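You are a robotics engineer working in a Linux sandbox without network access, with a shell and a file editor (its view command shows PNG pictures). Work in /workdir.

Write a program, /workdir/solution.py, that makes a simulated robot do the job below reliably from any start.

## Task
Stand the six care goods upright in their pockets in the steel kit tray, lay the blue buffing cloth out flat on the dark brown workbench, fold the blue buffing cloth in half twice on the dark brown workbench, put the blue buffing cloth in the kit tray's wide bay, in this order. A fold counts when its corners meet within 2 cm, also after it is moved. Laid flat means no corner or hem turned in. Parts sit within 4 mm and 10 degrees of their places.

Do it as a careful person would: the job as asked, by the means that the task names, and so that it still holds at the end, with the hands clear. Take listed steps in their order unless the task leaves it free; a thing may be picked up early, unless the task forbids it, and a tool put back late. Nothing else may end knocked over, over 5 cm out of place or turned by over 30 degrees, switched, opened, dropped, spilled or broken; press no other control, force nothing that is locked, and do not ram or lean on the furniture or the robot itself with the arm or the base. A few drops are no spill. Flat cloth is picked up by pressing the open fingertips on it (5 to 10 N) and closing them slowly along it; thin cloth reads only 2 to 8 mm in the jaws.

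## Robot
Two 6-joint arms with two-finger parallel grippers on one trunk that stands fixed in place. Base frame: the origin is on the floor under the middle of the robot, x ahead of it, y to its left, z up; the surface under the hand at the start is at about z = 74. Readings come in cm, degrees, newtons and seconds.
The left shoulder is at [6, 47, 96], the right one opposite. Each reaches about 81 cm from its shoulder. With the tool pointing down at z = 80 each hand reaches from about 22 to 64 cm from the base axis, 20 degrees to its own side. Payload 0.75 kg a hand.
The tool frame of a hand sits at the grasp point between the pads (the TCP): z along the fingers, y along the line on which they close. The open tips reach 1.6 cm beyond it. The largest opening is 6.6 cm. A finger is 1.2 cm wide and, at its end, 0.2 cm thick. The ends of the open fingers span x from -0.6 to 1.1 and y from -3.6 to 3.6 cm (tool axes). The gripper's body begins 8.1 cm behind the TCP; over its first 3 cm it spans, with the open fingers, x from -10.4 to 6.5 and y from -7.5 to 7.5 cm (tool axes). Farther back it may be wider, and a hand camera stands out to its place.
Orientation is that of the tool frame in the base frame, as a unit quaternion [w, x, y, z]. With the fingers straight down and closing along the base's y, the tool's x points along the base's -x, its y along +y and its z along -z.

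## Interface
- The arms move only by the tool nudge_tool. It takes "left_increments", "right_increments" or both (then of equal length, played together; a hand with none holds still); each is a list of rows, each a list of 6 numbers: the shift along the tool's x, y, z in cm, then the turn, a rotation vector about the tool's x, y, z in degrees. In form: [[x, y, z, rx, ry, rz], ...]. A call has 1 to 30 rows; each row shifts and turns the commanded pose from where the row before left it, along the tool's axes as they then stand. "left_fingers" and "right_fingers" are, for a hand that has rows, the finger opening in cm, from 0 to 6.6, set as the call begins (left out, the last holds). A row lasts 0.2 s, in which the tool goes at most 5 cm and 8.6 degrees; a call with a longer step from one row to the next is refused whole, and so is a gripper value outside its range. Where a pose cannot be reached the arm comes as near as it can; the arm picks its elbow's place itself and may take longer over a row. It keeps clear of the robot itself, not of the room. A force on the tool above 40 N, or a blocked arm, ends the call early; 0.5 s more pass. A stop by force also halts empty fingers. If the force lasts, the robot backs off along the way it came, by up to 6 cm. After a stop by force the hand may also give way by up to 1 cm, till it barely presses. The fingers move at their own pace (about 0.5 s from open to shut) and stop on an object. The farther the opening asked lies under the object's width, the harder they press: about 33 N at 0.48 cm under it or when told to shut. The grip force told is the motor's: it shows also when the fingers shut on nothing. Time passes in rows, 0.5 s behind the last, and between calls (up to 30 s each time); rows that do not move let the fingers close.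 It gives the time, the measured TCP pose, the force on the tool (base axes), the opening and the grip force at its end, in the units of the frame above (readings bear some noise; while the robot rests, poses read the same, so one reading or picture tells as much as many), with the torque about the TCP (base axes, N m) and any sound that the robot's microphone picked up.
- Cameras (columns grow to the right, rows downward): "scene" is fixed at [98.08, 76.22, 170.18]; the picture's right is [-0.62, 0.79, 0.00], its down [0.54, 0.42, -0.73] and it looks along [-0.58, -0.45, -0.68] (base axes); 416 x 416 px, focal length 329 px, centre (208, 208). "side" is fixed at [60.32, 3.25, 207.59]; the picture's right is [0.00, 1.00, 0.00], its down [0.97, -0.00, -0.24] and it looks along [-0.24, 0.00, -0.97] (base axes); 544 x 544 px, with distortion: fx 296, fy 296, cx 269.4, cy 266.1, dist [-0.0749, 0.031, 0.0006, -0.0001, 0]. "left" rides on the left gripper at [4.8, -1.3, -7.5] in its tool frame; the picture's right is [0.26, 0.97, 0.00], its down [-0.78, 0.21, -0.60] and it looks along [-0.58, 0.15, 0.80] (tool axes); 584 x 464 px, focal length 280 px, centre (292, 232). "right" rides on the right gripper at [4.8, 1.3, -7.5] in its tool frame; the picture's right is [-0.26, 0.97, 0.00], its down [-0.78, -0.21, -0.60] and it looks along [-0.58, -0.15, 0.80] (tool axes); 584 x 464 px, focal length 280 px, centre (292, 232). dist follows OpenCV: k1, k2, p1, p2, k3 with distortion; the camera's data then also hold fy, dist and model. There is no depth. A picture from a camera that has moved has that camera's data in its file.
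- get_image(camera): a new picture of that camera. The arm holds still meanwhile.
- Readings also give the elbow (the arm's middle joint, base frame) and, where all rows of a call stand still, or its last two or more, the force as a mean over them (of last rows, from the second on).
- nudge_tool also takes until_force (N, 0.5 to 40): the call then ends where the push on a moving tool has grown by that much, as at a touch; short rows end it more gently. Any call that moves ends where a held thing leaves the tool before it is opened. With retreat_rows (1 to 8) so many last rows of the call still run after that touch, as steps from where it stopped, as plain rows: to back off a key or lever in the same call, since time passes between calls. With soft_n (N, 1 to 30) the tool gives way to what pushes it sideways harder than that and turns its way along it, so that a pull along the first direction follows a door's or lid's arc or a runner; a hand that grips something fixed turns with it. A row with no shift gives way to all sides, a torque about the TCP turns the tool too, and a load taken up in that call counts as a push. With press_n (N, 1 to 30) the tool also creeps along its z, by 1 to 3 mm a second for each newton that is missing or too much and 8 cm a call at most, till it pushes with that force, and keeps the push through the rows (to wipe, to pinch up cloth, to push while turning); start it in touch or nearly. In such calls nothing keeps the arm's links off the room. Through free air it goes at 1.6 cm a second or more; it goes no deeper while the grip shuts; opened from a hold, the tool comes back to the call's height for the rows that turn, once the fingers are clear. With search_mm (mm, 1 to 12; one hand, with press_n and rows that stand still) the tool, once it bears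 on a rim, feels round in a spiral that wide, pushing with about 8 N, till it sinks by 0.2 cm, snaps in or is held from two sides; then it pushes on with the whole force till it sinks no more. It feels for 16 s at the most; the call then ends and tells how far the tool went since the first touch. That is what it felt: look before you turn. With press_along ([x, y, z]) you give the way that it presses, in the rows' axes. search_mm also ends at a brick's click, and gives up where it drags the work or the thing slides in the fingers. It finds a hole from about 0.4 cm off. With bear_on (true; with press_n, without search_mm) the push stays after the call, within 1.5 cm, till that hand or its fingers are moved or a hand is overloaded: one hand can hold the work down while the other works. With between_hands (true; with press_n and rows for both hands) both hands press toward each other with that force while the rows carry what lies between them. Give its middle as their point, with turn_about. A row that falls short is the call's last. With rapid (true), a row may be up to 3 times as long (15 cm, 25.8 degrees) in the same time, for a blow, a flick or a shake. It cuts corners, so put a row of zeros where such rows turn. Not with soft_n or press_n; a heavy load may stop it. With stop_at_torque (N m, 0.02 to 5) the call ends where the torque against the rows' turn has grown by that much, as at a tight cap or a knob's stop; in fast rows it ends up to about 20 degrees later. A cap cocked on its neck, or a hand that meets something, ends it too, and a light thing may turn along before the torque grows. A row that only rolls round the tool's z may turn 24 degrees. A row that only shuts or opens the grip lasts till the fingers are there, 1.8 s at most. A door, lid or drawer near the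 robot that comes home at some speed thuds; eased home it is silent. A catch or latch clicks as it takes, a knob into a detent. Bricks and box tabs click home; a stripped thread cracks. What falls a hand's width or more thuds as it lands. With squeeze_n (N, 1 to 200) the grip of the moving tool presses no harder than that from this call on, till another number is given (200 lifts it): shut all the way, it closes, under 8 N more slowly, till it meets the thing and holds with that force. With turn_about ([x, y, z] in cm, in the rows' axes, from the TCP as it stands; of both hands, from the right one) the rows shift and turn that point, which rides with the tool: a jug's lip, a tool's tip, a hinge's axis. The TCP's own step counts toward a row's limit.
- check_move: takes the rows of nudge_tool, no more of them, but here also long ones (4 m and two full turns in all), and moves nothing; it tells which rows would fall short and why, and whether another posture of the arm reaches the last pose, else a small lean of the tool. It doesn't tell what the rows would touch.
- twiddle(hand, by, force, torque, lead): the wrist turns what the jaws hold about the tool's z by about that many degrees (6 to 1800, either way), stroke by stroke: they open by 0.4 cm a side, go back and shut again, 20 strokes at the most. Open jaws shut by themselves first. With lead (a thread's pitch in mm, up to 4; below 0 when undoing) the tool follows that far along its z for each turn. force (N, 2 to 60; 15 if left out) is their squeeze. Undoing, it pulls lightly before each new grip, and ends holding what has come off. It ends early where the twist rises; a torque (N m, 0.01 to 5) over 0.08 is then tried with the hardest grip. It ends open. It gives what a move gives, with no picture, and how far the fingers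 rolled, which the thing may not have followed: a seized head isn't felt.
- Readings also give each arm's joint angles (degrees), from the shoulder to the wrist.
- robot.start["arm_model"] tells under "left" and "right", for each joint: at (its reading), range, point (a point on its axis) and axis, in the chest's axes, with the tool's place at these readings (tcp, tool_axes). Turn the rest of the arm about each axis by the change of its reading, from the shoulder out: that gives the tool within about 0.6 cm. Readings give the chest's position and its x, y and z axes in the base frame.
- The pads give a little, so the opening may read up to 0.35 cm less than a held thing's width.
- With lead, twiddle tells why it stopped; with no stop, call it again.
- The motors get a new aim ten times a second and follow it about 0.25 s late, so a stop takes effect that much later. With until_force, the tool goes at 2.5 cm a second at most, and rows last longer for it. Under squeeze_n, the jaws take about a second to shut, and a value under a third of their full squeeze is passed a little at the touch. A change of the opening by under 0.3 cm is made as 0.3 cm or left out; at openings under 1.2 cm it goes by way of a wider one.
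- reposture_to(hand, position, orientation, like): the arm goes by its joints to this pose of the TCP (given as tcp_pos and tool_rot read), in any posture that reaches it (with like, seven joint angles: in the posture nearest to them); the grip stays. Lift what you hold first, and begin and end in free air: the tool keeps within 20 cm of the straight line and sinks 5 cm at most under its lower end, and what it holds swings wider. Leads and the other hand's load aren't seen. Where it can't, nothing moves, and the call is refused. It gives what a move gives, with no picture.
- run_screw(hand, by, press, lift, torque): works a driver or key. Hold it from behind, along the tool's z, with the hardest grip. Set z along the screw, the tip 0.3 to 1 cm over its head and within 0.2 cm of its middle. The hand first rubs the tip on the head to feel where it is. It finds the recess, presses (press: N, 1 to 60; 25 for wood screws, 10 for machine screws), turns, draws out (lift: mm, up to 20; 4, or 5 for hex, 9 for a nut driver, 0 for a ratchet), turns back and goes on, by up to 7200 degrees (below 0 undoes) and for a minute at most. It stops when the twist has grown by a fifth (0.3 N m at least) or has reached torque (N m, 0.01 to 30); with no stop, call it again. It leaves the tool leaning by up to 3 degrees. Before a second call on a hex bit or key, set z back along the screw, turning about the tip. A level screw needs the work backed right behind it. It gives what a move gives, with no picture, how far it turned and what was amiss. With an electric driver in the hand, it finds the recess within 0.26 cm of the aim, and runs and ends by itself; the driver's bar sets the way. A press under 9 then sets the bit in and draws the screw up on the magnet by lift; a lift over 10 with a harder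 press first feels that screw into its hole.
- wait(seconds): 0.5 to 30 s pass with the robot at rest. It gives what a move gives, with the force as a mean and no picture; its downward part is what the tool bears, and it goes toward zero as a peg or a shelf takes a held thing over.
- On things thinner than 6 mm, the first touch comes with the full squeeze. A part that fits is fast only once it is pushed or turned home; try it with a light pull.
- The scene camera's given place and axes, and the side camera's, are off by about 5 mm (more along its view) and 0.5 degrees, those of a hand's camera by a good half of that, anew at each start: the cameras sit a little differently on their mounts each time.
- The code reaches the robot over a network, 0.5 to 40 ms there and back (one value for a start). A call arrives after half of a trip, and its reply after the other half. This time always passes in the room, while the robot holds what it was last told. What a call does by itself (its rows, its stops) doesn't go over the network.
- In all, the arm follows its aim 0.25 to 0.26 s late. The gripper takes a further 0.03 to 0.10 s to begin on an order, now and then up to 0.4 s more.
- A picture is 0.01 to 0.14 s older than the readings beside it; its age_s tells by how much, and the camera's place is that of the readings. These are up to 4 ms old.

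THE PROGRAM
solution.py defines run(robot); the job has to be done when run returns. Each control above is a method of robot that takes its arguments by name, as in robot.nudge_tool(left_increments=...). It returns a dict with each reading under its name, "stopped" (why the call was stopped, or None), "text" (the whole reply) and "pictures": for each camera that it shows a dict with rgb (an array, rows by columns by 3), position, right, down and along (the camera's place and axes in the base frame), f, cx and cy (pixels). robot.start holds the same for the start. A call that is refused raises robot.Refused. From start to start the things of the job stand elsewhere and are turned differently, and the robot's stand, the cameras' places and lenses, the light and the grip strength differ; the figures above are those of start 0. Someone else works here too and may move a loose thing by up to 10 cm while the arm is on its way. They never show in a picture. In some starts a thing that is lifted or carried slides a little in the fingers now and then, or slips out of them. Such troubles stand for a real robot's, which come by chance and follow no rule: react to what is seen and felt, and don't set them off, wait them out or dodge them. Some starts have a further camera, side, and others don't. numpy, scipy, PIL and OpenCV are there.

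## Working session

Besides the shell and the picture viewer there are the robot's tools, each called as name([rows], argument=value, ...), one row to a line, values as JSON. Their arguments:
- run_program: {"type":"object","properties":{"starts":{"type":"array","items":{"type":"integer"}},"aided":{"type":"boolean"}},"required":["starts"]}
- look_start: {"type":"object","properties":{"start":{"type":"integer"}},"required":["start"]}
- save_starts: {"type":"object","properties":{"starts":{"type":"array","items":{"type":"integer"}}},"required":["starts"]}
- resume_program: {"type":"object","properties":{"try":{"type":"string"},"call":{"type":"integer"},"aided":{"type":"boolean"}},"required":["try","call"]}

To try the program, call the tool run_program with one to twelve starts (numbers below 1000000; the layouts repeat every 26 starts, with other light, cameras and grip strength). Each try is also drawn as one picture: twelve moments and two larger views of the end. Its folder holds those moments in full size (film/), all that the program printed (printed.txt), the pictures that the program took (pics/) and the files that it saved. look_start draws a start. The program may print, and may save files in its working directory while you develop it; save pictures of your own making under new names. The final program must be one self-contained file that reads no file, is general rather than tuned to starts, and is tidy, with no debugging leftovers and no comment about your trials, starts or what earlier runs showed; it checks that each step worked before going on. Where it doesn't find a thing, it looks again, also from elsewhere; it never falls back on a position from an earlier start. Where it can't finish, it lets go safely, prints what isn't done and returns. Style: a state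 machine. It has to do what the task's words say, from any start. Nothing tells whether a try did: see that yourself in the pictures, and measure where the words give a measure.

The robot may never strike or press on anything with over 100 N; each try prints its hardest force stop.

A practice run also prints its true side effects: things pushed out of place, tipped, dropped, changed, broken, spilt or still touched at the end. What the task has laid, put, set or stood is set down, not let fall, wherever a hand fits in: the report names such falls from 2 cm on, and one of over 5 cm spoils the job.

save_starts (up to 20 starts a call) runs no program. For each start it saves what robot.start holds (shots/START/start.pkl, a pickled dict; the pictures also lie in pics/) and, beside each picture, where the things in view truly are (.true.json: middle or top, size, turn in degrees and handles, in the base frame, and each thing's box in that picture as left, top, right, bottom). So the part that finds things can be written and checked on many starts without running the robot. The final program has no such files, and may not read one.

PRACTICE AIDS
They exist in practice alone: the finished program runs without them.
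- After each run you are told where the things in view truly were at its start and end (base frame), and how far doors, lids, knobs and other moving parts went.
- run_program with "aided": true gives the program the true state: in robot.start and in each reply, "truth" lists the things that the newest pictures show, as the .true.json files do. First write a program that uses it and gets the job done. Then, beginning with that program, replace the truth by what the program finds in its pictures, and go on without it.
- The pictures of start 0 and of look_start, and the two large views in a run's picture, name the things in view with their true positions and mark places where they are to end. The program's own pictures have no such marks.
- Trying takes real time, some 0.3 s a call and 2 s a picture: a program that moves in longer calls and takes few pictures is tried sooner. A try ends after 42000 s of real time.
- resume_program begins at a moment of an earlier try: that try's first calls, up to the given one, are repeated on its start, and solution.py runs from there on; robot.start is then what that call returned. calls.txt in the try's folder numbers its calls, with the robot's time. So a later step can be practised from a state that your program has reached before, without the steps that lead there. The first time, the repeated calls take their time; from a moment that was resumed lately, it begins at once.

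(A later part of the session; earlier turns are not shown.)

```bash
cd /workdir && cat src/j_job.py
```

```text
# ---------------------------------------------------------------- the job

# x, y, z, heading of the camera, lean
SURVEY_POSES = ((42, 20, 106, -25, 20), (40, 50, 106, 10, 20), (40, 8, 108, -90, 10), (34, 8, 108, -150, -15))
MORE_SURVEY_POSES = ((50, 35, 104, 0, 10), (36, 50, 106, -90, 0), (40, 20, 106, 90, 0), (36, 30, 106, 180, -10))
RIGHT_POSES = ((40, -12, 104, 45, 0), (36, -25, 102, -40, -10), (40, -14, 102, 140, 0), (44, -4, 100, 30, 30),
               (34, -18, 106, -110, 0))


class Machine:
    """A state machine. Each state is a method that returns the next one; after trouble, `recover` names it."""

    def __init__(self):
        self.attempts = collections.Counter()

    def run(self, state):
        while state:
            try:
                state = state()
            except Trouble as trouble:
                state = self.recover(state, trouble)

    def attempt(self, what, limit):
        """Count a try at something; false once it has been tried too often."""
        self.attempts[what] += 1
        return self.attempts[what] <= limit


class Job(Machine):
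    """Gets to know the bench and the arms, and stands the goods in their pockets."""

    def __init__(self, robot):
        super().__init__()
        self.body = Body(robot)
        self.left, self.right = self.body.arms
        self.calibration = self.world = self.grain = self.blank = None
        self.transfer = self.held = None

    def visit(self, arm, poses):
        """Look from those of the poses, all high above the bench, that are in reach."""
        views = []
        for x, y, z, yaw, lean in poses:
            q = arm.joints_for(Pose([x, y, z], pointing_down(yaw, lean)), np.zeros(6))
            if q is not None:
                self.body.travel(arm, q, fingers=OPEN)
                views.append(self.body.look(arm))
        return views

    # getting to know the bench and the arms

    def wake(self):
        for arm in self.body.arms:
            self.body.synchronise(arm)
        return self.find_tray

    def guess_tray(self):
        """The tray's rough place by the fixed cameras, or by the left hand's if they do not show it well."""
        for arm in self.body.arms:
            self.body.park(arm)
        guesses = [search_tray(self.body.picture(camera)) for camera in self.body.fixed_cameras]
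        if max(score for score, _ in guesses) < 0.3 or not self.attempt("tray by the fixed cameras", 2):
            self.attempts["tray by the fixed cameras"] = 0
            guesses = [search_tray(view) for view in self.visit(self.left, MORE_SURVEY_POSES)]
        return max(guesses, key=lambda guess: guess[0])[1]

    def find_tray(self):
        for arm in self.body.arms:
            arm.errors[:] = 0
        self.calibration = Calibration(self.body.arms, self.guess_tray())
        return self.calibrate_left

    def calibrate_left(self):
        """Learn the left arm's faults from how it sees the tray from several sides."""
        arm, calibration = self.left, self.calibration
        self.blank = self.body.look(arm)
        views, options, good = [self.blank], calibration.viewpoints(arm, self.blank), 0
        while good < 5:
            if not options or len(views) > good + 3:
                raise Trouble("the tray is not where it was seen")
            q, _ = options.pop(int(np.argmax([calibration.gain(arm, *option) for option in options])))
            self.body.travel(arm, q, fingers=OPEN)
            views.append(self.body.look(arm))
            align_view(views[-1], calibration.tray)
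            share, information = fit_view(views[-1], calibration.tray)
            good += share > 0.7 and calibration.add(arm, views[-1], information)
        arm.mount = fit_mount(arm, views)
        self.world = World(calibration.tray)
        return self.survey

    def calibrate_right(self):
        """Learn the right arm's faults from the bench's mottle, as the left hand's camera charted it."""
        arm = self.right
        self.body.park(self.left)
        views, good = self.visit(arm, RIGHT_POSES), 0
        for view in views:
            view.pose = arm.camera_at(view.q)[0]
            matches, information = fit_to_bench(view, self.grain)
            good += matches >= 12 and self.calibration.add(arm, view, information, of_tray=False)
        if good < 3:
            raise Trouble("the right hand's camera does not know the bench again")
        arm.mount = fit_mount(arm, views)
        self.body.park(arm)
        return self.choose

    def locate_tray(self):
        """Look at the whole tray with the empty left hand, and find it anew if it has been moved. Returns the view."""
        arm, world = self.left, self.world
        self.body.park(self.right)
        for tries in range(4):
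            places = list(itertools.islice(arm.viewpoints(world.tray.apply([STRIP / 2, 0, FOAM]), (28, 33, 38), 87), 8))
            if not places:
                break
            self.body.travel(arm, places[tries * 3 % len(places)], fingers=OPEN)
            view = self.body.look(arm)
            world.tray_touched()
            if world.track_tray(view):
                return view
            world.move_tray(search_tray(view, world.tray.p[:2] - 34, world.tray.p[:2] + 34)[1])
            world.tray_touched(3)
            if world.track_tray(view):
                return view
            world.move_tray(self.guess_tray())
        raise Trouble("the tray is not found")

    # the goods

    def seated(self, view, pocket):
        """The good that a view shows standing in a pocket, or None."""
        world, view = self.world, copy.copy(view)
        thing = world.in_pocket(pocket)
        seat, distance = thing.pose, norm(thing.middle - view.pose.p)
        for other in world.things:
            if other.pocket not in (None, pocket) and norm(other.middle - view.pose.p) < distance:
                view.hide(other.points, 2)
        if view.shows(view.project(thing.points[thing.points[:, 2] > FOAM])).mean() < 0.5:
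            return None
        thing.fit(view, np.eye(3), (0.2, 0.2, 0.4, 2, 2, 2), 0.5)
        miss = seat.twist_to(thing.pose)
        P('  seated', pocket, '%.2f %.2f' % (thing.score, thing.sharpness), miss)
        least = 0.3 if any(other.pocket == pocket and other.checked for other in world.things) else 0.62
        return thing if thing.score > least and norm(miss[:2]) < 0.7 and miss[2] < 0.6 and norm(miss[3:5]) < 9 else None

    def identify(self, views):
        """Work out from the views which goods stand in their pockets and where the others are."""
        world = self.world
        world.things = [world.in_pocket(pocket, True) for pocket in range(len(POCKETS))
                        if any(self.seated(view, pocket) for view in views)]
        for name, kind in KINDS.items():
            placed = [thing for thing in world.things if thing.kind is kind]
            lacking, loose = sum(pocket[0] == name for pocket in POCKETS) - len(placed), []
            for upright in (True, False):
                if sum(thing.score > 0.8 for thing in loose) < lacking:
                    for level, view in itertools.product((BENCH, FLOOR, FOAM), views):
                        loose += spot(view, kind, lambda p: world.on_bench(p) and world.level_at(p) == level, level, upright)
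                    loose = distinct([thing for thing in loose if thing.score > 0.6
                                      and all(norm(thing.middle - other.middle) > 3 for other in placed)], views)
            world.things += loose[:lacking]

    def survey(self):
        """Find the tray and all the goods, in their pockets or not."""
        views = [self.locate_tray()] + self.visit(self.left, SURVEY_POSES)
        if self.grain is None:
            grains = [bench_grain(view) for view in views]
            self.grain = sum(grain for grain, _ in grains) / np.maximum(sum(bare for _, bare in grains), 1)
        self.identify(views)
        if len(self.world.things) < len(POCKETS):
            views += self.visit(self.left, MORE_SURVEY_POSES)
            self.identify(views)
        self.world.chart(views)
        for t in self.world.things: P(t.kind.name, t.pocket, round(t.score, 2), t.middle, round(heading(t.pose.R[:, 0])), t.upright)
        return self.choose if self.right.mount is not self.right.given_mount else self.calibrate_right

    def choose(self):
        loose = [thing for thing in self.world.things if thing.pocket is None and self.attempts[thing.kind.name] < 14]
        self.transfer = plan_next(self.world, self.body.arms, loose)
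        if self.transfer is None:
            done = sum(thing.pocket is not None for thing in self.world.things) == len(POCKETS)
            return None if done or not self.attempt("look for more goods", 2) else self.survey
        self.attempts[self.transfer.thing.kind.name] += 1
        t = self.transfer; P('PLAN', t.thing.kind.name, t.arm.side, 'lean', t.lean, 'askew', t.askew, 'width', t.width, 'pocket', t.pocket, t.thing.middle, '->', t.target.p, 'cost %.1f' % t.cost)
        return self.approach

    def approach(self):
        """Bring the open hand near the thing and look at it closely."""
        transfer, body = self.transfer, self.body
        arm, thing = transfer.arm, transfer.thing
        body.park(body.other(arm))
        body.rise(arm)
        body.travel(arm, transfer.viewpoint(self.blank), 85, transfer.wide)
        view, before = body.look(arm), thing.pose
        others = spot(view, thing.kind, lambda p: norm(p - thing.middle) < 4, thing.points[:, 2].min(), thing.upright)
        thing.refit(view)
        P('  close look %.2f' % thing.score, before.twist_to(thing.pose), [round(o.score, 2) for o in others])
        if others and others[0].score > max(thing.score + 0.03, 0.7):
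            thing.pose = others[0].pose
            return self.choose
        if thing.score < 0.55:
            raise Trouble("the %s is not where it was seen" % thing.kind.name)
        if any(arm.joints_for(tool, transfer.joints) is None for tool in transfer.way_in()):
            return self.choose
        return self.grip

    def grip(self):
        """Lower the fingers round the thing, shut them and lift it a little."""
        transfer, body = self.transfer, self.body
        arm, thing = transfer.arm, transfer.thing
        high, standoff, tool = transfer.way_in()
        body.travel(arm, arm.joints_for(high, transfer.joints), 85)
        body.move(arm, [standoff], 2.0)
        body.settle([arm], 0.4)
        view = body.look(arm)
        P('  standoff %.2f %.2f' % (view.shows(view.project(thing.points)).mean(), thing.agreement(view)))
        if view.shows(view.project(thing.points)).mean() > 0.5 and thing.agreement(view) < 0.35:
            raise Trouble("the %s is not under the hand" % thing.kind.name)
        body.move(arm, [tool], 1.0)
        before = thing.pose
        thing.fit(body.look(arm), np.eye(3), (1, 1, 0.2, 0.3, 0.3, 5 * bool(thing.kind.symmetry) + 0.1), 0.6)
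        P('  at grasp %.2f %.2f' % (thing.score, thing.sharpness), before.twist_to(thing.pose), 'tool miss', arm.tool.twist_to(thing.pose @ transfer.approach))
        if thing.score < 0.45:
            raise Trouble("the %s is not between the fingers" % thing.kind.name)
        tool = thing.pose @ transfer.approach
        if norm(arm.tool.p - tool.p) > 0.3 and arm.joints_for(tool) is not None:
            body.move(arm, [tool], 0.6, free=False)
            body.settle([arm], 0.3)
        body.fingers([arm], 0.0, squeeze_n=thing.kind.squeeze)
        P('  gripped', arm.opening, arm.grip, arm.tool.twist_to(tool))
        if not transfer.width - 0.6 < arm.opening < transfer.width + 0.5 + abs(transfer.askew) / 20:
            raise Trouble("the fingers did not close on the %s" % thing.kind.name)
        if transfer.askew:
            thing.pose = resting(thing.kind, about_z(transfer.askew) @ thing.pose.R, thing.middle[:2]).pose
            return self.release
        self.held = transfer.grasp.inverse()
        body.move(arm, [arm.tool_at(arm.goal).shifted(3.0 * UP)], 1.0, free=False)
        self.look_at_held()
        return self.carry

    def holds(self):
        return self.held is not None and self.transfer.arm.opening > self.transfer.width - 0.7

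    def look_at_held(self):
        """Measure how the thing sits in the fingers; returns the view."""
        arm, kind = self.transfer.arm, self.transfer.thing.kind
        if not self.holds():
            raise Trouble("the %s has left the fingers" % kind.name)
        view, tool = self.body.look(arm), arm.tool
        thing = Thing(kind, tool @ self.held).refit_held(view, tool)
        before = self.held
        if thing.score > 0.45:
            self.held = tool.inverse() @ thing.pose
        LOG[-1]['held'] = (kind.name, thing.pose.p, thing.pose.R)
        P('  held %.2f %.2f' % (thing.score, thing.sharpness), before.twist_to(self.held), arm.opening)
        view.hide(thing.points, 5)
        return view

    def carry(self):
        transfer = self.transfer
        arm = transfer.arm
        end = (transfer.target @ self.held.inverse()).shifted((3.6 if transfer.pocket is not None else 2.0) * UP)
        joints = arm.line(transfer.path(self.world, arm.tool_at(arm.goal), end, self.held), 2.2)
        if joints is None:
            high = arm.joints_for(end.shifted(6 * UP), np.zeros(6))
            if high is None:
                raise Trouble("the %s hand cannot carry the %s there" % (arm.side, transfer.thing.kind.name))
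            self.body.rise(arm, 90)
            self.body.travel(arm, high, 90)
            self.body.move(arm, [end], 2.0)
        else:
            self.body.follow({arm: joints})
        return self.set_down if transfer.pocket is None else self.seat

    def set_down(self):
        """Stand the held thing on the bench."""
        transfer, body = self.transfer, self.body
        arm, kind = transfer.arm, transfer.thing.kind
        self.look_at_held()
        tool = transfer.target @ self.held.inverse()
        body.move(arm, [tool.shifted(1.0 * UP)], 1.2)
        body.settle([arm], 0.3)
        body.move(arm, [tool.shifted(-0.35 * UP)], 0.4, free=False)
        transfer.thing.pose = resting(kind, transfer.target.R, (arm.tool @ self.held).apply(kind.middle)[:2]).pose
        P('  set down', (arm.tool @ self.held).p, arm.force)
        return self.release

    def seat(self):
        """Line the held thing up over its pocket by sight and ease it in, a corner first."""
        transfer, body, world = self.transfer, self.body, self.world
        arm, place = transfer.arm, world.tray.inverse() @ transfer.target
        tool_for = lambda pose: seat @ pose @ self.held.inverse()
        straight = lambda height: tool_for(Pose(height * UP, np.eye(3)))
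        height = lambda: seat.local((arm.tool @ self.held).p)[2]
        seat = transfer.target
        for tries in range(5):
            world.tray_touched(1.0 if tries else 0.5)
            sighting = world.track_tray(self.look_at_held())
            for rise in (7, 12):
                if (not sighting or sighting[1] > 0.12) and arm.joints_for(straight(rise)) is not None:
                    body.move(arm, [straight(rise)], 2.0)
                    sighting = world.track_tray(self.look_at_held()) or sighting
            if not sighting:
                raise Trouble("the tray is not where it was seen")
            seat, transfer.target = sighting[0] @ place, world.tray @ place
            entries = transfer.entries(world, self.held)
            if not entries:
                break
            above, *inward = entries[tries // 2 % len(entries)]
            body.move(arm, [tool_for(above.shifted(0.8 * UP))], 1.6)
            body.move(arm, [tool_for(above)], 0.5)
            sighting = world.track_tray(self.look_at_held()) or sighting
            seat = sighting[0] @ place
            P('  ABOVE', len(entries), turn_of(above.R), (seat.inverse() @ arm.tool @ self.held).twist_to(above), 'doubt %.2f' % sighting[1])
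            body.move(arm, [tool_for(inward[0])], 0.3, free=False)
            P('  DIP', (seat.inverse() @ arm.tool @ self.held).twist_to(inward[0]), arm.force)
            body.move(arm, [tool_for(pose) for pose in inward[1:]], 0.35, free=False)
            self.look_at_held()
            P('  UPRIGHT', (seat.inverse() @ arm.tool @ self.held).twist_to(inward[-1]), arm.force)
            if height() < 1.55 and (arm.tool @ self.held).R[2, 2] > 0.985:
                lowest = max(0.05, FOAM + 0.1 - straight(0).apply(finger_points(1, 0))[:, 2].min())
                body.move(arm, [straight(0.7), straight(min(lowest, 0.7))], 0.4, free=False)
                P('  HOME %.2f' % lowest, (seat.inverse() @ arm.tool @ self.held).p, arm.force)
                if height() < lowest + 0.6:
                    transfer.thing.pose, transfer.thing.pocket = transfer.target, transfer.pocket
                    return self.release
            body.move(arm, [arm.tool_at(arm.goal).shifted(2.4 * UP)], 0.6, free=False)
        raise Trouble("the %s does not go into its pocket" % transfer.thing.kind.name)

    def release(self):
        """Let go and back off; what was put in a pocket is checked."""
        transfer, body = self.transfer, self.body
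        arm = transfer.arm
        body.fingers([arm], transfer.wide if transfer.pocket is None else transfer.loose)
        self.held = None
        body.move(arm, [transfer.standoff(arm.tool_at(arm.goal))], 1.2, free=False)
        body.rise(arm)
        if transfer.pocket is not None:
            body.fingers([arm], OPEN)
            close = body.look(arm)
            views = (close, self.locate_tray())
            P('  TRUE', [(t['centre'], t['yaw'], t['tilt']) for t in true(transfer.thing.kind.name)], self.world.tray.p)
            if not any(self.seated(view, transfer.pocket) for view in views):
                raise Trouble("the %s does not sit in its pocket" % transfer.thing.kind.name)
            transfer.thing.checked = True
        return self.choose

    def put_aside(self):
        """Stand the held thing somewhere on the bench, to be taken anew."""
        transfer = copy.copy(self.transfer)
        arm = transfer.arm
        foot = (arm.tool @ self.held).apply(transfer.thing.kind.points)[:, 2].min()
        self.body.move(arm, [arm.tool_at(arm.goal).shifted(max(RIM + 0.4 - foot, 0) * UP)], 0.8, free=False)
        self.look_at_held()
        transfer.thing.pose, transfer.joints = arm.tool @ self.held, arm.goal
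        transfer.grasp = transfer.approach = self.held.inverse()
        transfer = plan_standing(self.world, [transfer], self.left.shoulder[:2])
        if transfer is None:
            raise Trouble("there is no place to stand the %s" % self.transfer.thing.kind.name)
        self.transfer = transfer
        return self.carry

    # when a step fails

    def recover(self, state, trouble):
        P('TROUBLE', state.__name__, trouble)
        if not self.attempt("trouble", 14):
            return None
        if self.holds():
            return self.put_aside
        return self.back_off

    def back_off(self):
        """Open the hands, lift them clear and look at everything anew."""
        self.held = None
        for arm in self.body.arms:
            if arm.tool.p[2] < 90 and self.transfer and arm is self.transfer.arm:
                self.body.fingers([arm], max(arm.opening, self.transfer.loose))
            self.body.rise(arm)
        return self.survey if self.world else self.find_tray

    def finish(self):
        P('DONE', [t.pocket for t in self.world.things])
        for arm in self.body.arms:
            self.body.rise(arm)
            self.body.park(arm)
```

```bash
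cd /workdir && cat src/f_plan.py; sed -n '/^class Calibration/,$p' src/d_tray.py
```

```text
# ---------------------------------------------------------------- what stands where, and how to move it

BIN_TOP, BIN_HALF, HEAP_TOP = 85.7, 14.0, 80.0
PLATE_FRONT, PLATE_TOP = 18.3, 84.0


@functools.lru_cache(maxsize=None)
def gripper_cloud(opening):
    """Points all over the gripper and the wrist, in the tool frame."""
    parts = [box_points(np.linspace(-10.4, 6.5, 12), np.linspace(-7.5, 7.5, 11), (-8.1,)),
             box_points((-10.4, 6.5), np.linspace(-7.5, 7.5, 11), (-9.6, -11.1)),
             round_points(*[(4.5, z) for z in (-14, -17, -20, -23)])[::3]]
    for side in (-1, 1):
        sections = finger_points(side, opening).reshape(3, 4, 3)
        for a, b in zip(sections, sections[1:]):
            corners = np.linspace(a, b, 8)
            parts += [corners.reshape(-1, 3), ((corners[:, :2] + corners[:, 2:]) / 2).reshape(-1, 3)]
    return np.vstack(parts)


def distance_chart(mask):
    """For each cell of the bench's chart, the distance in cm to the nearest cell of the mask."""
    return np.minimum(cv2.distanceTransform((~mask).astype(np.uint8), cv2.DIST_L2, 3) * BENCH_CHART.cell, 99)


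def on_chart(chart, points):
    """Values of a chart of the bench under the points."""
    index = np.clip(np.round(BENCH_CHART.cells(points)), 0, np.array(BENCH_CHART.shape[::-1]) - 1).astype(int)
    return chart[index[..., 1], index[..., 0]]


class World:
    """What is known to stand on the bench."""

    def __init__(self, tray):
        self.tray, self.tray_doubt = tray, np.zeros((3, 3))
        self.things, self.cramped = [], []
        self.bare = np.zeros(BENCH_CHART.shape, bool)
        self.to_bin = self.to_cloth = self.to_any = self.room = distance_chart(self.bare)

    def chart(self, views):
        """Note where the bench is bare, and where the bin and the cloth are."""
        self.bare = np.any([bench_grain(view)[1] > 0 for view in views], axis=0)
        points = BENCH_CHART.points(BENCH)

        def covered_by(colour):
            seen = np.any([(sample(view.likeness(colour), view.project(points)) > 0.5) & view.shows(view.project(points))
                           for view in views], axis=0)
            return cv2.morphologyEx((seen & ~self.bare).astype(np.uint8), cv2.MORPH_OPEN, np.ones((7, 7), np.uint8)) > 0

        self.to_bin = distance_chart(covered_by("orange")) - 2.5
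        self.to_cloth = distance_chart(covered_by("blue") & (ndimage.binary_fill_holes(
            cv2.morphologyEx(self.bare.astype(np.uint8), cv2.MORPH_CLOSE, np.ones((25, 25), np.uint8)))))

    def chart_rim(self, views):
        """Find the bin's pale rim, which juts out well beyond its foot."""
        pixels = [view.project(BENCH_CHART.points(BIN_TOP - 1.2)) for view in views]
        shown = [view.shows(own) for view, own in zip(views, pixels)]
        glow = [sample(np.clip(tint[..., 0] - tint[..., 1] - 0.25, 0, 0.3) * np.clip(tint[..., 2], 0, 2), own)
                for view, own in zip(views, pixels) for tint in [view.tint - view.bench_tint.astype(np.float32)]]
        glow = np.float32(sum(np.multiply(glow, shown)) / (sum(shown) + 0.5))
        x, y = np.meshgrid(np.arange(-2, 22, BENCH_CHART.cell), np.arange(-16, 16, BENCH_CHART.cell))
        inside = np.minimum(x, BIN_HALF - np.abs(y))
        match = cv2.matchTemplate(glow, np.float32(np.sign(inside) * (np.abs(inside) < 1.2)), cv2.TM_CCORR)
        row, column = np.unravel_index(match.argmax(), match.shape)
        x, y, _ = np.moveaxis(BENCH_CHART.points(0) - BENCH_CHART.points(0)[row, column] - (2, 16, 0), 2, 0)
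        rim = (x > 0) & (np.abs(y) < BIN_HALF)
        P('  rim', match.max(), BENCH_CHART.points(0)[row, column] + (2, 16, 0))
        self.to_bin = distance_chart(rim) - 0.8 if (self.to_bin[rim] < 0).any() else self.to_bin - 5

    def chart_room(self, views, cloth):
        """Note the open bench on which the cloth may be laid, and how far each place is from what stands there."""
        bare = np.any([bench_grain(view)[1] > 0 for view in views], axis=0)
        self.bare = self.bare | bare
        points = BENCH_CHART.points(BENCH)
        tray = (np.abs(self.tray.local(points)[..., :2]) < TRAY_HALF).all(2)
        free = ndimage.binary_fill_holes(cv2.morphologyEx((bare | cloth).astype(np.uint8), cv2.MORPH_CLOSE, np.ones((15, 15)))) & ~tray
        rags = np.any([(sample(view.likeness("yellow"), view.project(points)) > 0.5) & view.shows(view.project(points)) for view in views], 0)
        rags = ndimage.binary_opening(rags & ~bare & ~ndimage.binary_dilation(tray, iterations=40), iterations=3)
        self.to_cloth = distance_chart(rags)
        standing = [np.linalg.norm(points - thing.middle, axis=2) < 5 for thing in self.things if thing.pocket is None]
        standing = np.any([tray, rags, self.to_bin < 2, points[..., 0] < PLATE_FRONT, *standing], 0)
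        self.to_any, self.room = distance_chart(standing), distance_chart(standing | ~free)

    def surface(self):
        """Where the bench is, going by its bare parts."""
        seen = cv2.morphologyEx(self.bare.astype(np.uint8), cv2.MORPH_OPEN, np.ones((15, 15), np.uint8))
        return cv2.fillConvexPoly(np.zeros_like(seen), cv2.convexHull(cv2.findNonZero(seen)), 1) > 0

    def tray_touched(self, by=1.0):
        self.tray_doubt = self.tray_doubt + np.diag((by * vec(0.3, 0.3, 1.0)) ** 2)

    def move_tray(self, tray):
        for thing in self.things:
            if thing.pocket is not None:
                thing.pose = tray @ self.tray.inverse() @ thing.pose
        self.tray = tray

    def track_tray(self, view):
        """Fit a hand's view to the tray, and move the tray by its likely share of the misfit.

        Returns the tray as it stands relative to that camera and how unsure its pockets' place is, or None."""
        view, read = copy.copy(view), view.pose
        for thing in self.things:
            if thing.pocket is not None:
                view.hide(thing.points, 4)
        goods = np.max([view.likeness(colour) for colour in ("red", "yellow", "green", "pink", "blue")], axis=0) > 0.7
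        view.hidden = view.hidden | cv2.dilate(cv2.erode(goods.astype(np.uint8), np.ones((5, 5))), np.ones((15, 15)))
        lever = -np.column_stack([np.eye(6)[:, :2], np.append(np.radians(np.cross(UP, read.p - self.tray.p)), UP)])
        scatter = np.linalg.inv(spread(0.2, 0.2, 0.15, 0.4, 0.4, 0.4)) + lever @ self.tray_doubt @ lever.T
        fits = []
        for shift in [np.zeros(3)] + [0.6 * direction(angle) for angle in range(0, 360, 60)]:
            view.pose = read
            share, information = fit_view(view, self.tray.shifted(shift), np.linalg.inv(scatter), (12, 8, 5, 3, 3))
            fits.append((share - 0.05 * norm(shift), shift, view.pose, information))
            if share > 0.85:
                break
        share, shift, pose, information = max(fits, key=lambda fit: fit[0])
        P('  tray share %.2f' % share, len(fits), len(visible_edges(view, self.tray)[0]), shift, read.twist_to(pose))
        if share < 0.68:
            return None
        seen = read @ pose.inverse() @ self.tray.shifted(shift)
        x, y, yaw = self.tray_doubt @ lever.T @ np.linalg.solve(scatter, read.twist_to(pose))
        noise = np.linalg.inv(information + 1e-3 * np.eye(6))
        self.tray_doubt = self.tray_doubt - self.tray_doubt @ lever.T @ np.linalg.solve(scatter + noise, lever @ self.tray_doubt)
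        self.move_tray(self.tray.moved(vec(x + shift[0], y + shift[1], 0, 0, 0, yaw)))
        swing = np.hstack([np.eye(3), np.radians(np.cross(np.eye(3), seen.apply((STRIP, 0, FOAM)) - read.p)).T])[:2]
        return seen, np.sqrt(np.trace(swing @ np.linalg.inv(np.linalg.inv(scatter) + information) @ swing.T))

    @staticmethod
    def on_bench(point):
        return 14 < point[0] < 88 and -60 < point[1] < 84

    def level_at(self, point):
        """The height of the surface under a point."""
        x, y, _ = self.tray.local(point)
        return BENCH if abs(x) > TRAY_HALF[0] or abs(y) > TRAY_HALF[1] else FOAM if x < STRIP_EDGE else FLOOR

    def pocket_pose(self, number, yaw=0.0):
        return Pose(np.append(POCKETS[number][1], FLOOR), about_z(yaw))

    def in_pocket(self, number, checked=False):
        return Thing(KINDS[POCKETS[number][0]], self.tray @ self.pocket_pose(number), number, checked)

    def gaps(self, points, without=None):
        """The least distance of the points from each thing that is in the way."""
        local = self.tray.local(points)
        walls = np.maximum(np.abs((np.abs(local[:, :2]) - TRAY_HALF + 0.2).max(1)) - 0.2, local[:, 2] - RIM)
        foam = solid_distances(local - vec(STRIP, 0, BENCH), vec(3.55, 12, FOAM - BENCH))
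        columns = np.maximum(np.hypot(points[:, 0] - 6, np.abs(points[:, 1]) - 47) - 14, points[:, 2] - 98)
        gaps = [points[:, 2] - BENCH, walls, foam, np.minimum(np.maximum(points[:, 0] - PLATE_FRONT, points[:, 2] - PLATE_TOP), columns),
                np.maximum(on_chart(self.to_bin, points), points[:, 2] - BIN_TOP),
                np.maximum(on_chart(self.to_cloth, points), points[:, 2] - HEAP_TOP) + 0.3]
        return np.array([gap.min() for gap in gaps + [t.distances(points) for t in self.things if t is not without]])

    def carrying_path(self, start, end, cloud, without):
        """Poses from start to end, each as low as lets the cloud pass over everything."""
        twist = start.twist_to(end)
        shares = np.linspace(0, 1, int(max(norm(twist[:3]) / 1.5, norm(twist[3:]) / 8)) + 3)
        poses, rises = [start.toward(end, share) for share in shares], []
        for pose in poses:
            points = pose.apply(cloud)
            rises.append(next((rise for rise in range(14) if self.gaps(points + rise * UP, without).min() > 1.0), 14))
        rises = ndimage.maximum_filter1d(rises, 3)
        steps = np.abs(np.subtract.outer(range(len(poses)), range(len(poses))))
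        return [pose.shifted(rise * UP) for pose, rise in zip(poses, (rises - 1.2 * steps).max(1))]


def entry_poses(kind, way, steepness):
    """Poses that take a thing into its pocket, relative to its seat: tilted, it dips the corner that lies
    toward heading `way` in, leans it against the walls there, and rights itself along them."""
    toward = np.sign(direction(way).round(3)) if kind.symmetry else direction(way)
    corner = toward * kind.size / 2
    slope = steepness * toward * np.minimum((0.6 if kind.symmetry else 0.8) / kind.size, 0.27)
    dip = 0.6 * steepness
    poses = []
    for tilt, inward, depth in ((1, -0.25, -0.7), (1, -0.25, dip), (1, 0.22, dip), (0, 0.18, 1.0)):
        R = turn(tilt * np.degrees(np.arctan(norm(slope))) * np.cross(UP, unit(slope)))
        poses.append(Pose(corner - R @ corner + inward * toward + (FOAM - FLOOR - depth) * UP, R))
    return poses


class Transfer:
    """One way to move a thing: with which arm and grasp (the tool in the thing's frame), and where to.

    Fingers that close `askew` to the thing's faces turn it by that much."""

    def __init__(self, arm, thing, tool, width, askew):
        self.arm, self.thing, self.width, self.askew = arm, thing, width, askew
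        self.approach = thing.pose.inverse() @ tool
        self.grasp = Pose(thing.pose.p, about_z(askew) @ thing.pose.R).inverse() @ tool
        self.wide, self.loose = min(OPEN, width + 2.6 + abs(askew) / 15), min(OPEN, width + 0.8)
        self.target = self.pocket = self.joints = None
        self.cost = 0.0

    def standoff(self, tool):
        """The tool lifted until its fingertips are above the thing."""
        points = (tool @ self.grasp.inverse()).apply(self.thing.kind.points)
        return tool.shifted((points[:, 2].max() + 1.5 - tool.apply(finger_points(1, 0))[:, 2].min()) * UP)

    def way_in(self):
        """The tool high above the thing, just above it, and at the grasp."""
        tool = self.thing.pose @ self.approach
        standoff = self.standoff(tool)
        return standoff.shifted(max(85 - standoff.apply(GRIPPER)[:, 2].min(), 0) * UP), standoff, tool

    def viewpoint(self, blank):
        """Joints near the way in from which the hand's camera sees the whole thing."""
        arm, view = self.arm, copy.copy(blank)
        for q in itertools.chain([arm.joints_for(self.way_in()[0], self.joints)], arm.viewpoints(self.thing.middle, (23, 27, 32, 38))):
            if q is not None:
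                view.pose = arm.camera_at(q)[0]
                if view.frames(view.project(self.thing.points), 25).all():
                    return q
        raise Trouble("the %s cannot be seen from nearby" % self.thing.kind.name)

    def station(self, world, tool, opening, headroom=8):
        """Joints and cost of having the hand at a pose, or None where it cannot come or does not fit."""
        q = self.arm.joints_for(tool, np.zeros(6))
        if q is None or abs(q[5]) > 160 or self.arm.joints_for(tool.shifted(headroom * UP), q) is None:
            return None
        gaps = world.gaps(tool.apply(gripper_cloud(opening)), self.thing)
        if gaps.min() < 0.12:
            return None
        strain = 0.1 * max(30 - q[2], 0) + 0.1 * max(22 - q[4], 0) + 0.5 * max(q[1] - 65, 0)
        return q, 3 * (np.maximum(1.3 - gaps, 0) ** 2).sum() + strain

    def path(self, world, start, end, held):
        cloud = np.vstack([gripper_cloud(self.width), held.apply(self.thing.kind.points[::2])])
        return world.carrying_path(start, end, cloud, self.thing)

    def to(self, world, target, pocket=None):
        """This transfer ending at a target pose, or None."""
        station = self.station(world, target @ self.grasp, self.loose if pocket is not None else self.wide)
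        if station is None:
            return None
        transfer = copy.copy(self)
        transfer.target, transfer.pocket = target, pocket
        transfer.cost += station[1] + norm(turn_of(target.R @ self.thing.pose.R.T)) / 150
        return transfer

    def entries(self, world, held):
        """The ways into the pocket that the hand has room for, the best first."""
        kind, found = self.thing.kind, []
        for way, steepness in itertools.product(range(45, 405, 90 if kind.symmetry else 45), (1.0, 0.7, 0.4)):
            poses = entry_poses(kind, way, steepness)
            stations = [self.station(world, self.target @ pose @ held.inverse(), self.width, 0) for pose in poses]
            if all(stations):
                found.append((max(cost for _, cost in stations) + 12 * (1 - steepness), poses))
        return [poses for _, poses in sorted(found, key=lambda entry: entry[0])]

    def passable(self, world):
        start, end = (tool.shifted(3.2 * UP) for tool in (self.thing.pose @ self.approach, self.target @ self.grasp))
        joints = self.arm.line(self.path(world, start, end, self.grasp.inverse()), 3.0, seed=self.joints)
        return joints is not None and all(q[4] > 11 and abs(q[3]) < 100 for q in joints)


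def grasps(world, arm, thing, leans, askews=(0,), stretch=0.0):
    """The transfers that can take a thing up as it stands or lies, the easiest first.

    At a `stretch` of 1 the fingertips take it high up and at its near end."""
    kind, axes = thing.kind, thing.pose.R
    if not kind.symmetry and abs(axes[2, 2]) > 0.7:
        outward = heading(thing.middle - arm.shoulder)
        closings, askews = [(outward + yaw, kind.size[0]) for yaw in range(0, 360, 15)], (0,)
    else:
        level = [(np.cross(axes[:, 2], UP), kind.size[0])] if not kind.symmetry else \
            [(axes[:, i], kind.size[i]) for i in (0, 1) if abs(axes[2, i]) < 0.4]
        closings = [(heading(axis) + side, width) for axis, width in level for side in (-90, 90)]
    found = []
    for (yaw, width), lean, askew in itertools.product(closings, leans, askews):
        if askew and width > 3:
            continue
        pad = thing.pose.apply(kind.grip * UP) if thing.upright else thing.middle
        pad[2] = max(pad[2], thing.points[:, 2].min() + 1.6)
        R = pointing_down(yaw + askew, lean)
        length = np.abs(direction(yaw) @ axes) @ kind.size if kind.symmetry else 0.0
        nearer = max(length / 2 - 1.0 - 0.3 * width * abs(np.tan(np.radians(askew))), 0)
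        pad += stretch * ((kind.high_grip - kind.grip) * UP * thing.upright - nearer * direction(yaw) - 0.35 * R[:, 2])
        tool = Pose(pad - R @ PAD, R)
        transfer = Transfer(arm, thing, tool, width, askew)
        station = transfer.station(world, tool, transfer.wide)
        if station is not None:
            transfer.joints, transfer.lean = station[0], lean
            transfer.cost = station[1] + abs(lean) / 12 + abs(askew) / 5 + 3.0 * (width > 5.2) + abs(station[0][5]) / 200
            found.append(transfer)
    return sorted(found, key=lambda transfer: transfer.cost)


def cheapest(world, transfers):
    ranked = sorted((transfer for transfer in transfers if transfer), key=lambda transfer: transfer.cost)
    return next((transfer for transfer in ranked[:12] if transfer.passable(world)), None)


def plan_stowing(world, arm, thing):
    """A transfer that takes a standing thing straight to a free pocket of its kind, or None."""
    taken = [other.pocket for other in world.things if other is not thing]
    pockets = [n for n, pocket in enumerate(POCKETS) if pocket[0] == thing.kind.name and n not in taken]
    if not thing.upright:
        return None
    return cheapest(world, [grasp.to(world, world.tray @ world.pocket_pose(n, yaw), n)
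                            for grasp in grasps(world, arm, thing, (0, 10, 20))[:8] for n in pockets
                            for yaw in range(0, 360, thing.kind.symmetry or 45)])


def free_spots(world, thing, home, limit):
    """Places on the bench with room for a thing and within `limit` of `home`, the handiest first."""
    roomy = distance_chart(~ndimage.binary_closing(world.bare, iterations=4))
    spots = []
    for xy in box_points(np.arange(28, 78, 2.0), np.arange(-25, 72, 2.0), (0,))[:, :2]:
        reach, way = norm(xy - home), norm(xy - thing.middle[:2])
        if reach < limit:
            gap = world.gaps(np.append(xy, BENCH + 2)[None], thing)[1:].min()
            room = min(gap, on_chart(roomy, xy) + 2)
            if room > 6 or (way < 7 and gap > 4.5):
                spots.append((max(reach - 53, 0) + max(28 - reach, 0) + 0.5 * max(10 - room, 0) + way / 15, xy))
    return [xy for _, xy in sorted(spots, key=lambda spot: spot[0])]


def plan_standing(world, options, home, limit=np.inf):
    """A transfer with one of these grasps that stands their thing on the bench near `home`, or None."""
    thing = options[0].thing
    upended = np.eye(3) if thing.pose.R[2, 2] > -0.5 else turn((0, 90, 0))
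    for xy in free_spots(world, thing, home, limit)[:120]:
        transfer = cheapest(world, [
            grasp.to(world, resting(thing.kind, about_z(yaw + heading(thing.pose.R[:, 0])) @ upended, xy).pose)
            for grasp in options if norm(xy - grasp.arm.shoulder[:2]) < 76 for yaw in range(0, 360, 15)])
        if transfer:
            return transfer
    return None


def plan_staging(world, arms, thing, stretch):
    """A transfer that stands a thing where the left hand takes it more easily, or None."""
    home = arms[0].shoulder[:2]
    options = [grasp for arm in arms
               for grasp in grasps(world, arm, thing, (-45, -30, 0, 15, 25, 30, 35, 40, 44, 48, 51, 54, 57, 60),
                                   (0, -15, 15, -28, 28, -38, 38) if thing.upright else (0,), stretch)[:6 if thing.upright else 16]]
    limit = max(norm(thing.middle[:2] - home) - 1.5, 56) if thing.upright else np.inf
    return plan_standing(world, options, home, limit) if options else None


def plan_next(world, arms, things):
    """The next transfer: straight into a pocket if that can be done, else to a better place on the bench."""
    nearest = sorted(things, key=lambda thing: norm(thing.middle - arms[0].shoulder))
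    lowest = sorted(nearest, key=lambda thing: thing.kind.size[2])
    plans = itertools.chain((plan_stowing(world, arms[0], thing) for thing in lowest),
                            (plan_staging(world, arms, thing, stretch) for stretch in (0, 0.5, 1) for thing in nearest))
    return next((plan for plan in plans if plan), None)
class Calibration:
    """Both arms' errors and the tray's place, fitted to all sightings. Place 0 is the bench's, which stays put."""

    def __init__(self, arms, tray):
        self.arms = arms
        self.sightings = []
        self.places = [np.zeros(3)]
        self.doubt = None
        self.relocate(tray)

    @property
    def tray(self):
        return level_frame(*self.places[-1])

    def relocate(self, tray):
        """The tray stands somewhere new; earlier sightings keep their own place."""
        self.places.append(vec(*tray.p[:2], heading(tray.R[:, 0])))
        self.solve()

    def equation(self, arm, q, place):
        """Predicted camera pose, slope of a sighting's miss in all unknowns, and the scatter from joint play."""
        camera, own = arm.camera_at(q)
        size = len(arm.errors)
        slope = np.zeros((6, 2 * size + 3 * len(self.places)))
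        first = size * self.arms.index(arm)
        slope[:, first:first + size] = -own
        first = 2 * size + 3 * place
        slope[:2, first:first + 2] = np.eye(2)
        slope[:, first + 2] = np.append(np.radians(np.cross(UP, camera.p - np.append(self.places[place][:2], 0))), UP)
        play = own[:, :6] * Arm.JOINT_PLAY
        return camera, slope, play @ play.T + 0.03 ** 2 * np.eye(6)

    def solve(self):
        """Refit everything; returns the worst sighting's squared miss."""
        sureness = spread(*Arm.ERROR_SPREAD, *Arm.ERROR_SPREAD, *[1e-3] * 3, *[5.0] * (3 * len(self.places) - 3))
        worst = 0.0
        for _ in range(4):
            information, worst = sureness.copy(), 0.0
            pull = sureness @ np.concatenate([arm.errors for arm in self.arms] + [np.zeros(3 * len(self.places))])
            for arm, q, place, seen, scatter in self.sightings:
                camera, slope, play = self.equation(arm, q, place)
                miss = camera.twist_to(level_frame(*self.places[place]) @ seen)
                weight = np.linalg.inv(scatter + play)
                information += slope.T @ weight @ slope
                pull += slope.T @ weight @ miss
                worst = max(worst, miss @ weight @ miss)
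            self.doubt = np.linalg.inv(information)
            step = -self.doubt @ pull
            for unknown in [arm.errors for arm in self.arms] + self.places:
                unknown += step[:len(unknown)]
                step = step[len(unknown):]
        return worst

    def add(self, arm, view, information, of_tray=True):
        """Take in a view that was fitted to the tray or the bench; drops it and returns False if it contradicts the rest."""
        place = len(self.places) - 1 if of_tray else 0
        self.sightings.append((arm, view.q, place, level_frame(*self.places[place]).inverse() @ view.pose,
                               np.linalg.inv(information + 1e-3 * np.eye(6))))
        if self.solve() < 40:
            return True
        self.sightings.pop()
        self.solve()
        return False

    def touch(self, arm, height):
        """Take in that the fingertips bear on the bench while they seem to be at that height above it."""
        camera = arm.camera_at(arm.q)[0]
        slope = np.append(UP, np.radians(np.cross(arm.tool.apply((0, 0, TIP)) - camera.p, UP)))
        if -0.7 < height < 1.2:
            self.sightings.append((arm, arm.q, 0, camera.shifted(-height * UP), np.linalg.inv(np.outer(slope, slope) / 0.08 ** 2 + 1e-3 * np.eye(6))))
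            self.solve()

    def gain(self, arm, q, information):
        """How much a sighting from joint readings q would tell."""
        _, slope, play = self.equation(arm, q, len(self.places) - 1)
        scatter = play + np.linalg.inv(information + 1e-3 * np.eye(6))
        return np.linalg.slogdet(scatter + slope @ self.doubt @ slope.T)[1] - np.linalg.slogdet(scatter)[1]

    def viewpoints(self, arm, blank, count=90):
        """Safe joint readings from which the hand's camera sees the tray, each with what it would tell."""
        random = np.random.default_rng(len(self.sightings))
        tray, view, found = self.tray, copy.copy(blank), []
        middle = tray.apply([STRIP / 2, 0, FOAM])
        for _ in range(4000):
            place = vec(random.uniform(25, 60), random.uniform(-25, 75), random.uniform(95, 114))
            along = unit(middle - place)
            right = unit(np.cross(random.normal(size=3), along))
            R = np.column_stack([right, np.cross(along, right), along]) @ turn(random.uniform((-20, 0, 0), (20, 25, 0)))
            tool = Pose(place - R @ arm.mount.p, R)
            if not 22 < norm(middle - place) < 80 or R[2, 2] > -0.25 or tool.apply(GRIPPER)[:, 2].min() < 90:
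                continue
            q = arm.joints_for(tool, arm.model.at * vec(1, 1, 1, 0, 1, 0))
            if q is None or abs(q[3]) > 70 or abs(q[5]) > 130 or q[4] < 20 or tool.p[0] < 24:
                continue
            view.pose = arm.camera_at(q)[0]
            information = edge_information(view, tray)
            if information is not None:
                found.append((q, information))
                if len(found) == count:
                    break
        return found
```

```bash
cd /workdir && cat ed.py && ls runs | tail -3 && git status 2>/dev/null | head -2; cp -r src bak/src_174 && sed -n 1,150p src/d_tray.py | grep -n "^[A-Z_, ]* = \|^def "
```

```text
def sub(f,a,b,n=1):
    f=f if '.' in f else __import__('glob').glob('/workdir/src/%s_*.py'%f)[0]
    s=open(f).read(); assert a in s,(f,a); open(f,'w').write(s.replace(a,b) if n==0 else s.replace(a,b,n))
def between(f,a,b,new):
    f=f if '.' in f else __import__('glob').glob('/workdir/src/%s_*.py'%f)[0]
    s=open(f).read(); i=s.index(a); j=s.index(b,i) if b else len(s); open(f,'w').write(s[:i]+new+s[j:])
172_start19
173_start19
174_start19
5:FLOOR, FOAM, RIM = 74.4, 76.4, 76.8
6:TRAY_HALF = vec(13.4, 12.3)
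7:STRIP, STRIP_EDGE, BAY = -9.637, -6.126, 3.5
9:POCKETS = (("brush", vec(STRIP, 9.755), (2.92, 0.92)), ("block", vec(STRIP, 5.53), (2.62, 1.52)),
14:def level_frame(x, y, yaw):
18:def tray_edges():
39:EDGE_POINTS, EDGE_DROPS, EDGE_IS_RIM = tray_edges()
42:def edge_field(view, points):
53:def match_edges(field, cells, normals):
66:def search_tray(view, low=(8, -45), high=(85, 90), cell=0.3):
79:def align_view(view, tray):
108:def visible_edges(view, tray):
117:def fit_view(view, tray, sureness=spread(3, 3, 3, 8, 8, 8), reaches=(8, 6, 4, 3, 3)):
139:def edge_information(view, tray):
150:BENCH_CHART = Chart((14, -70), (90, 85), 0.2)
```

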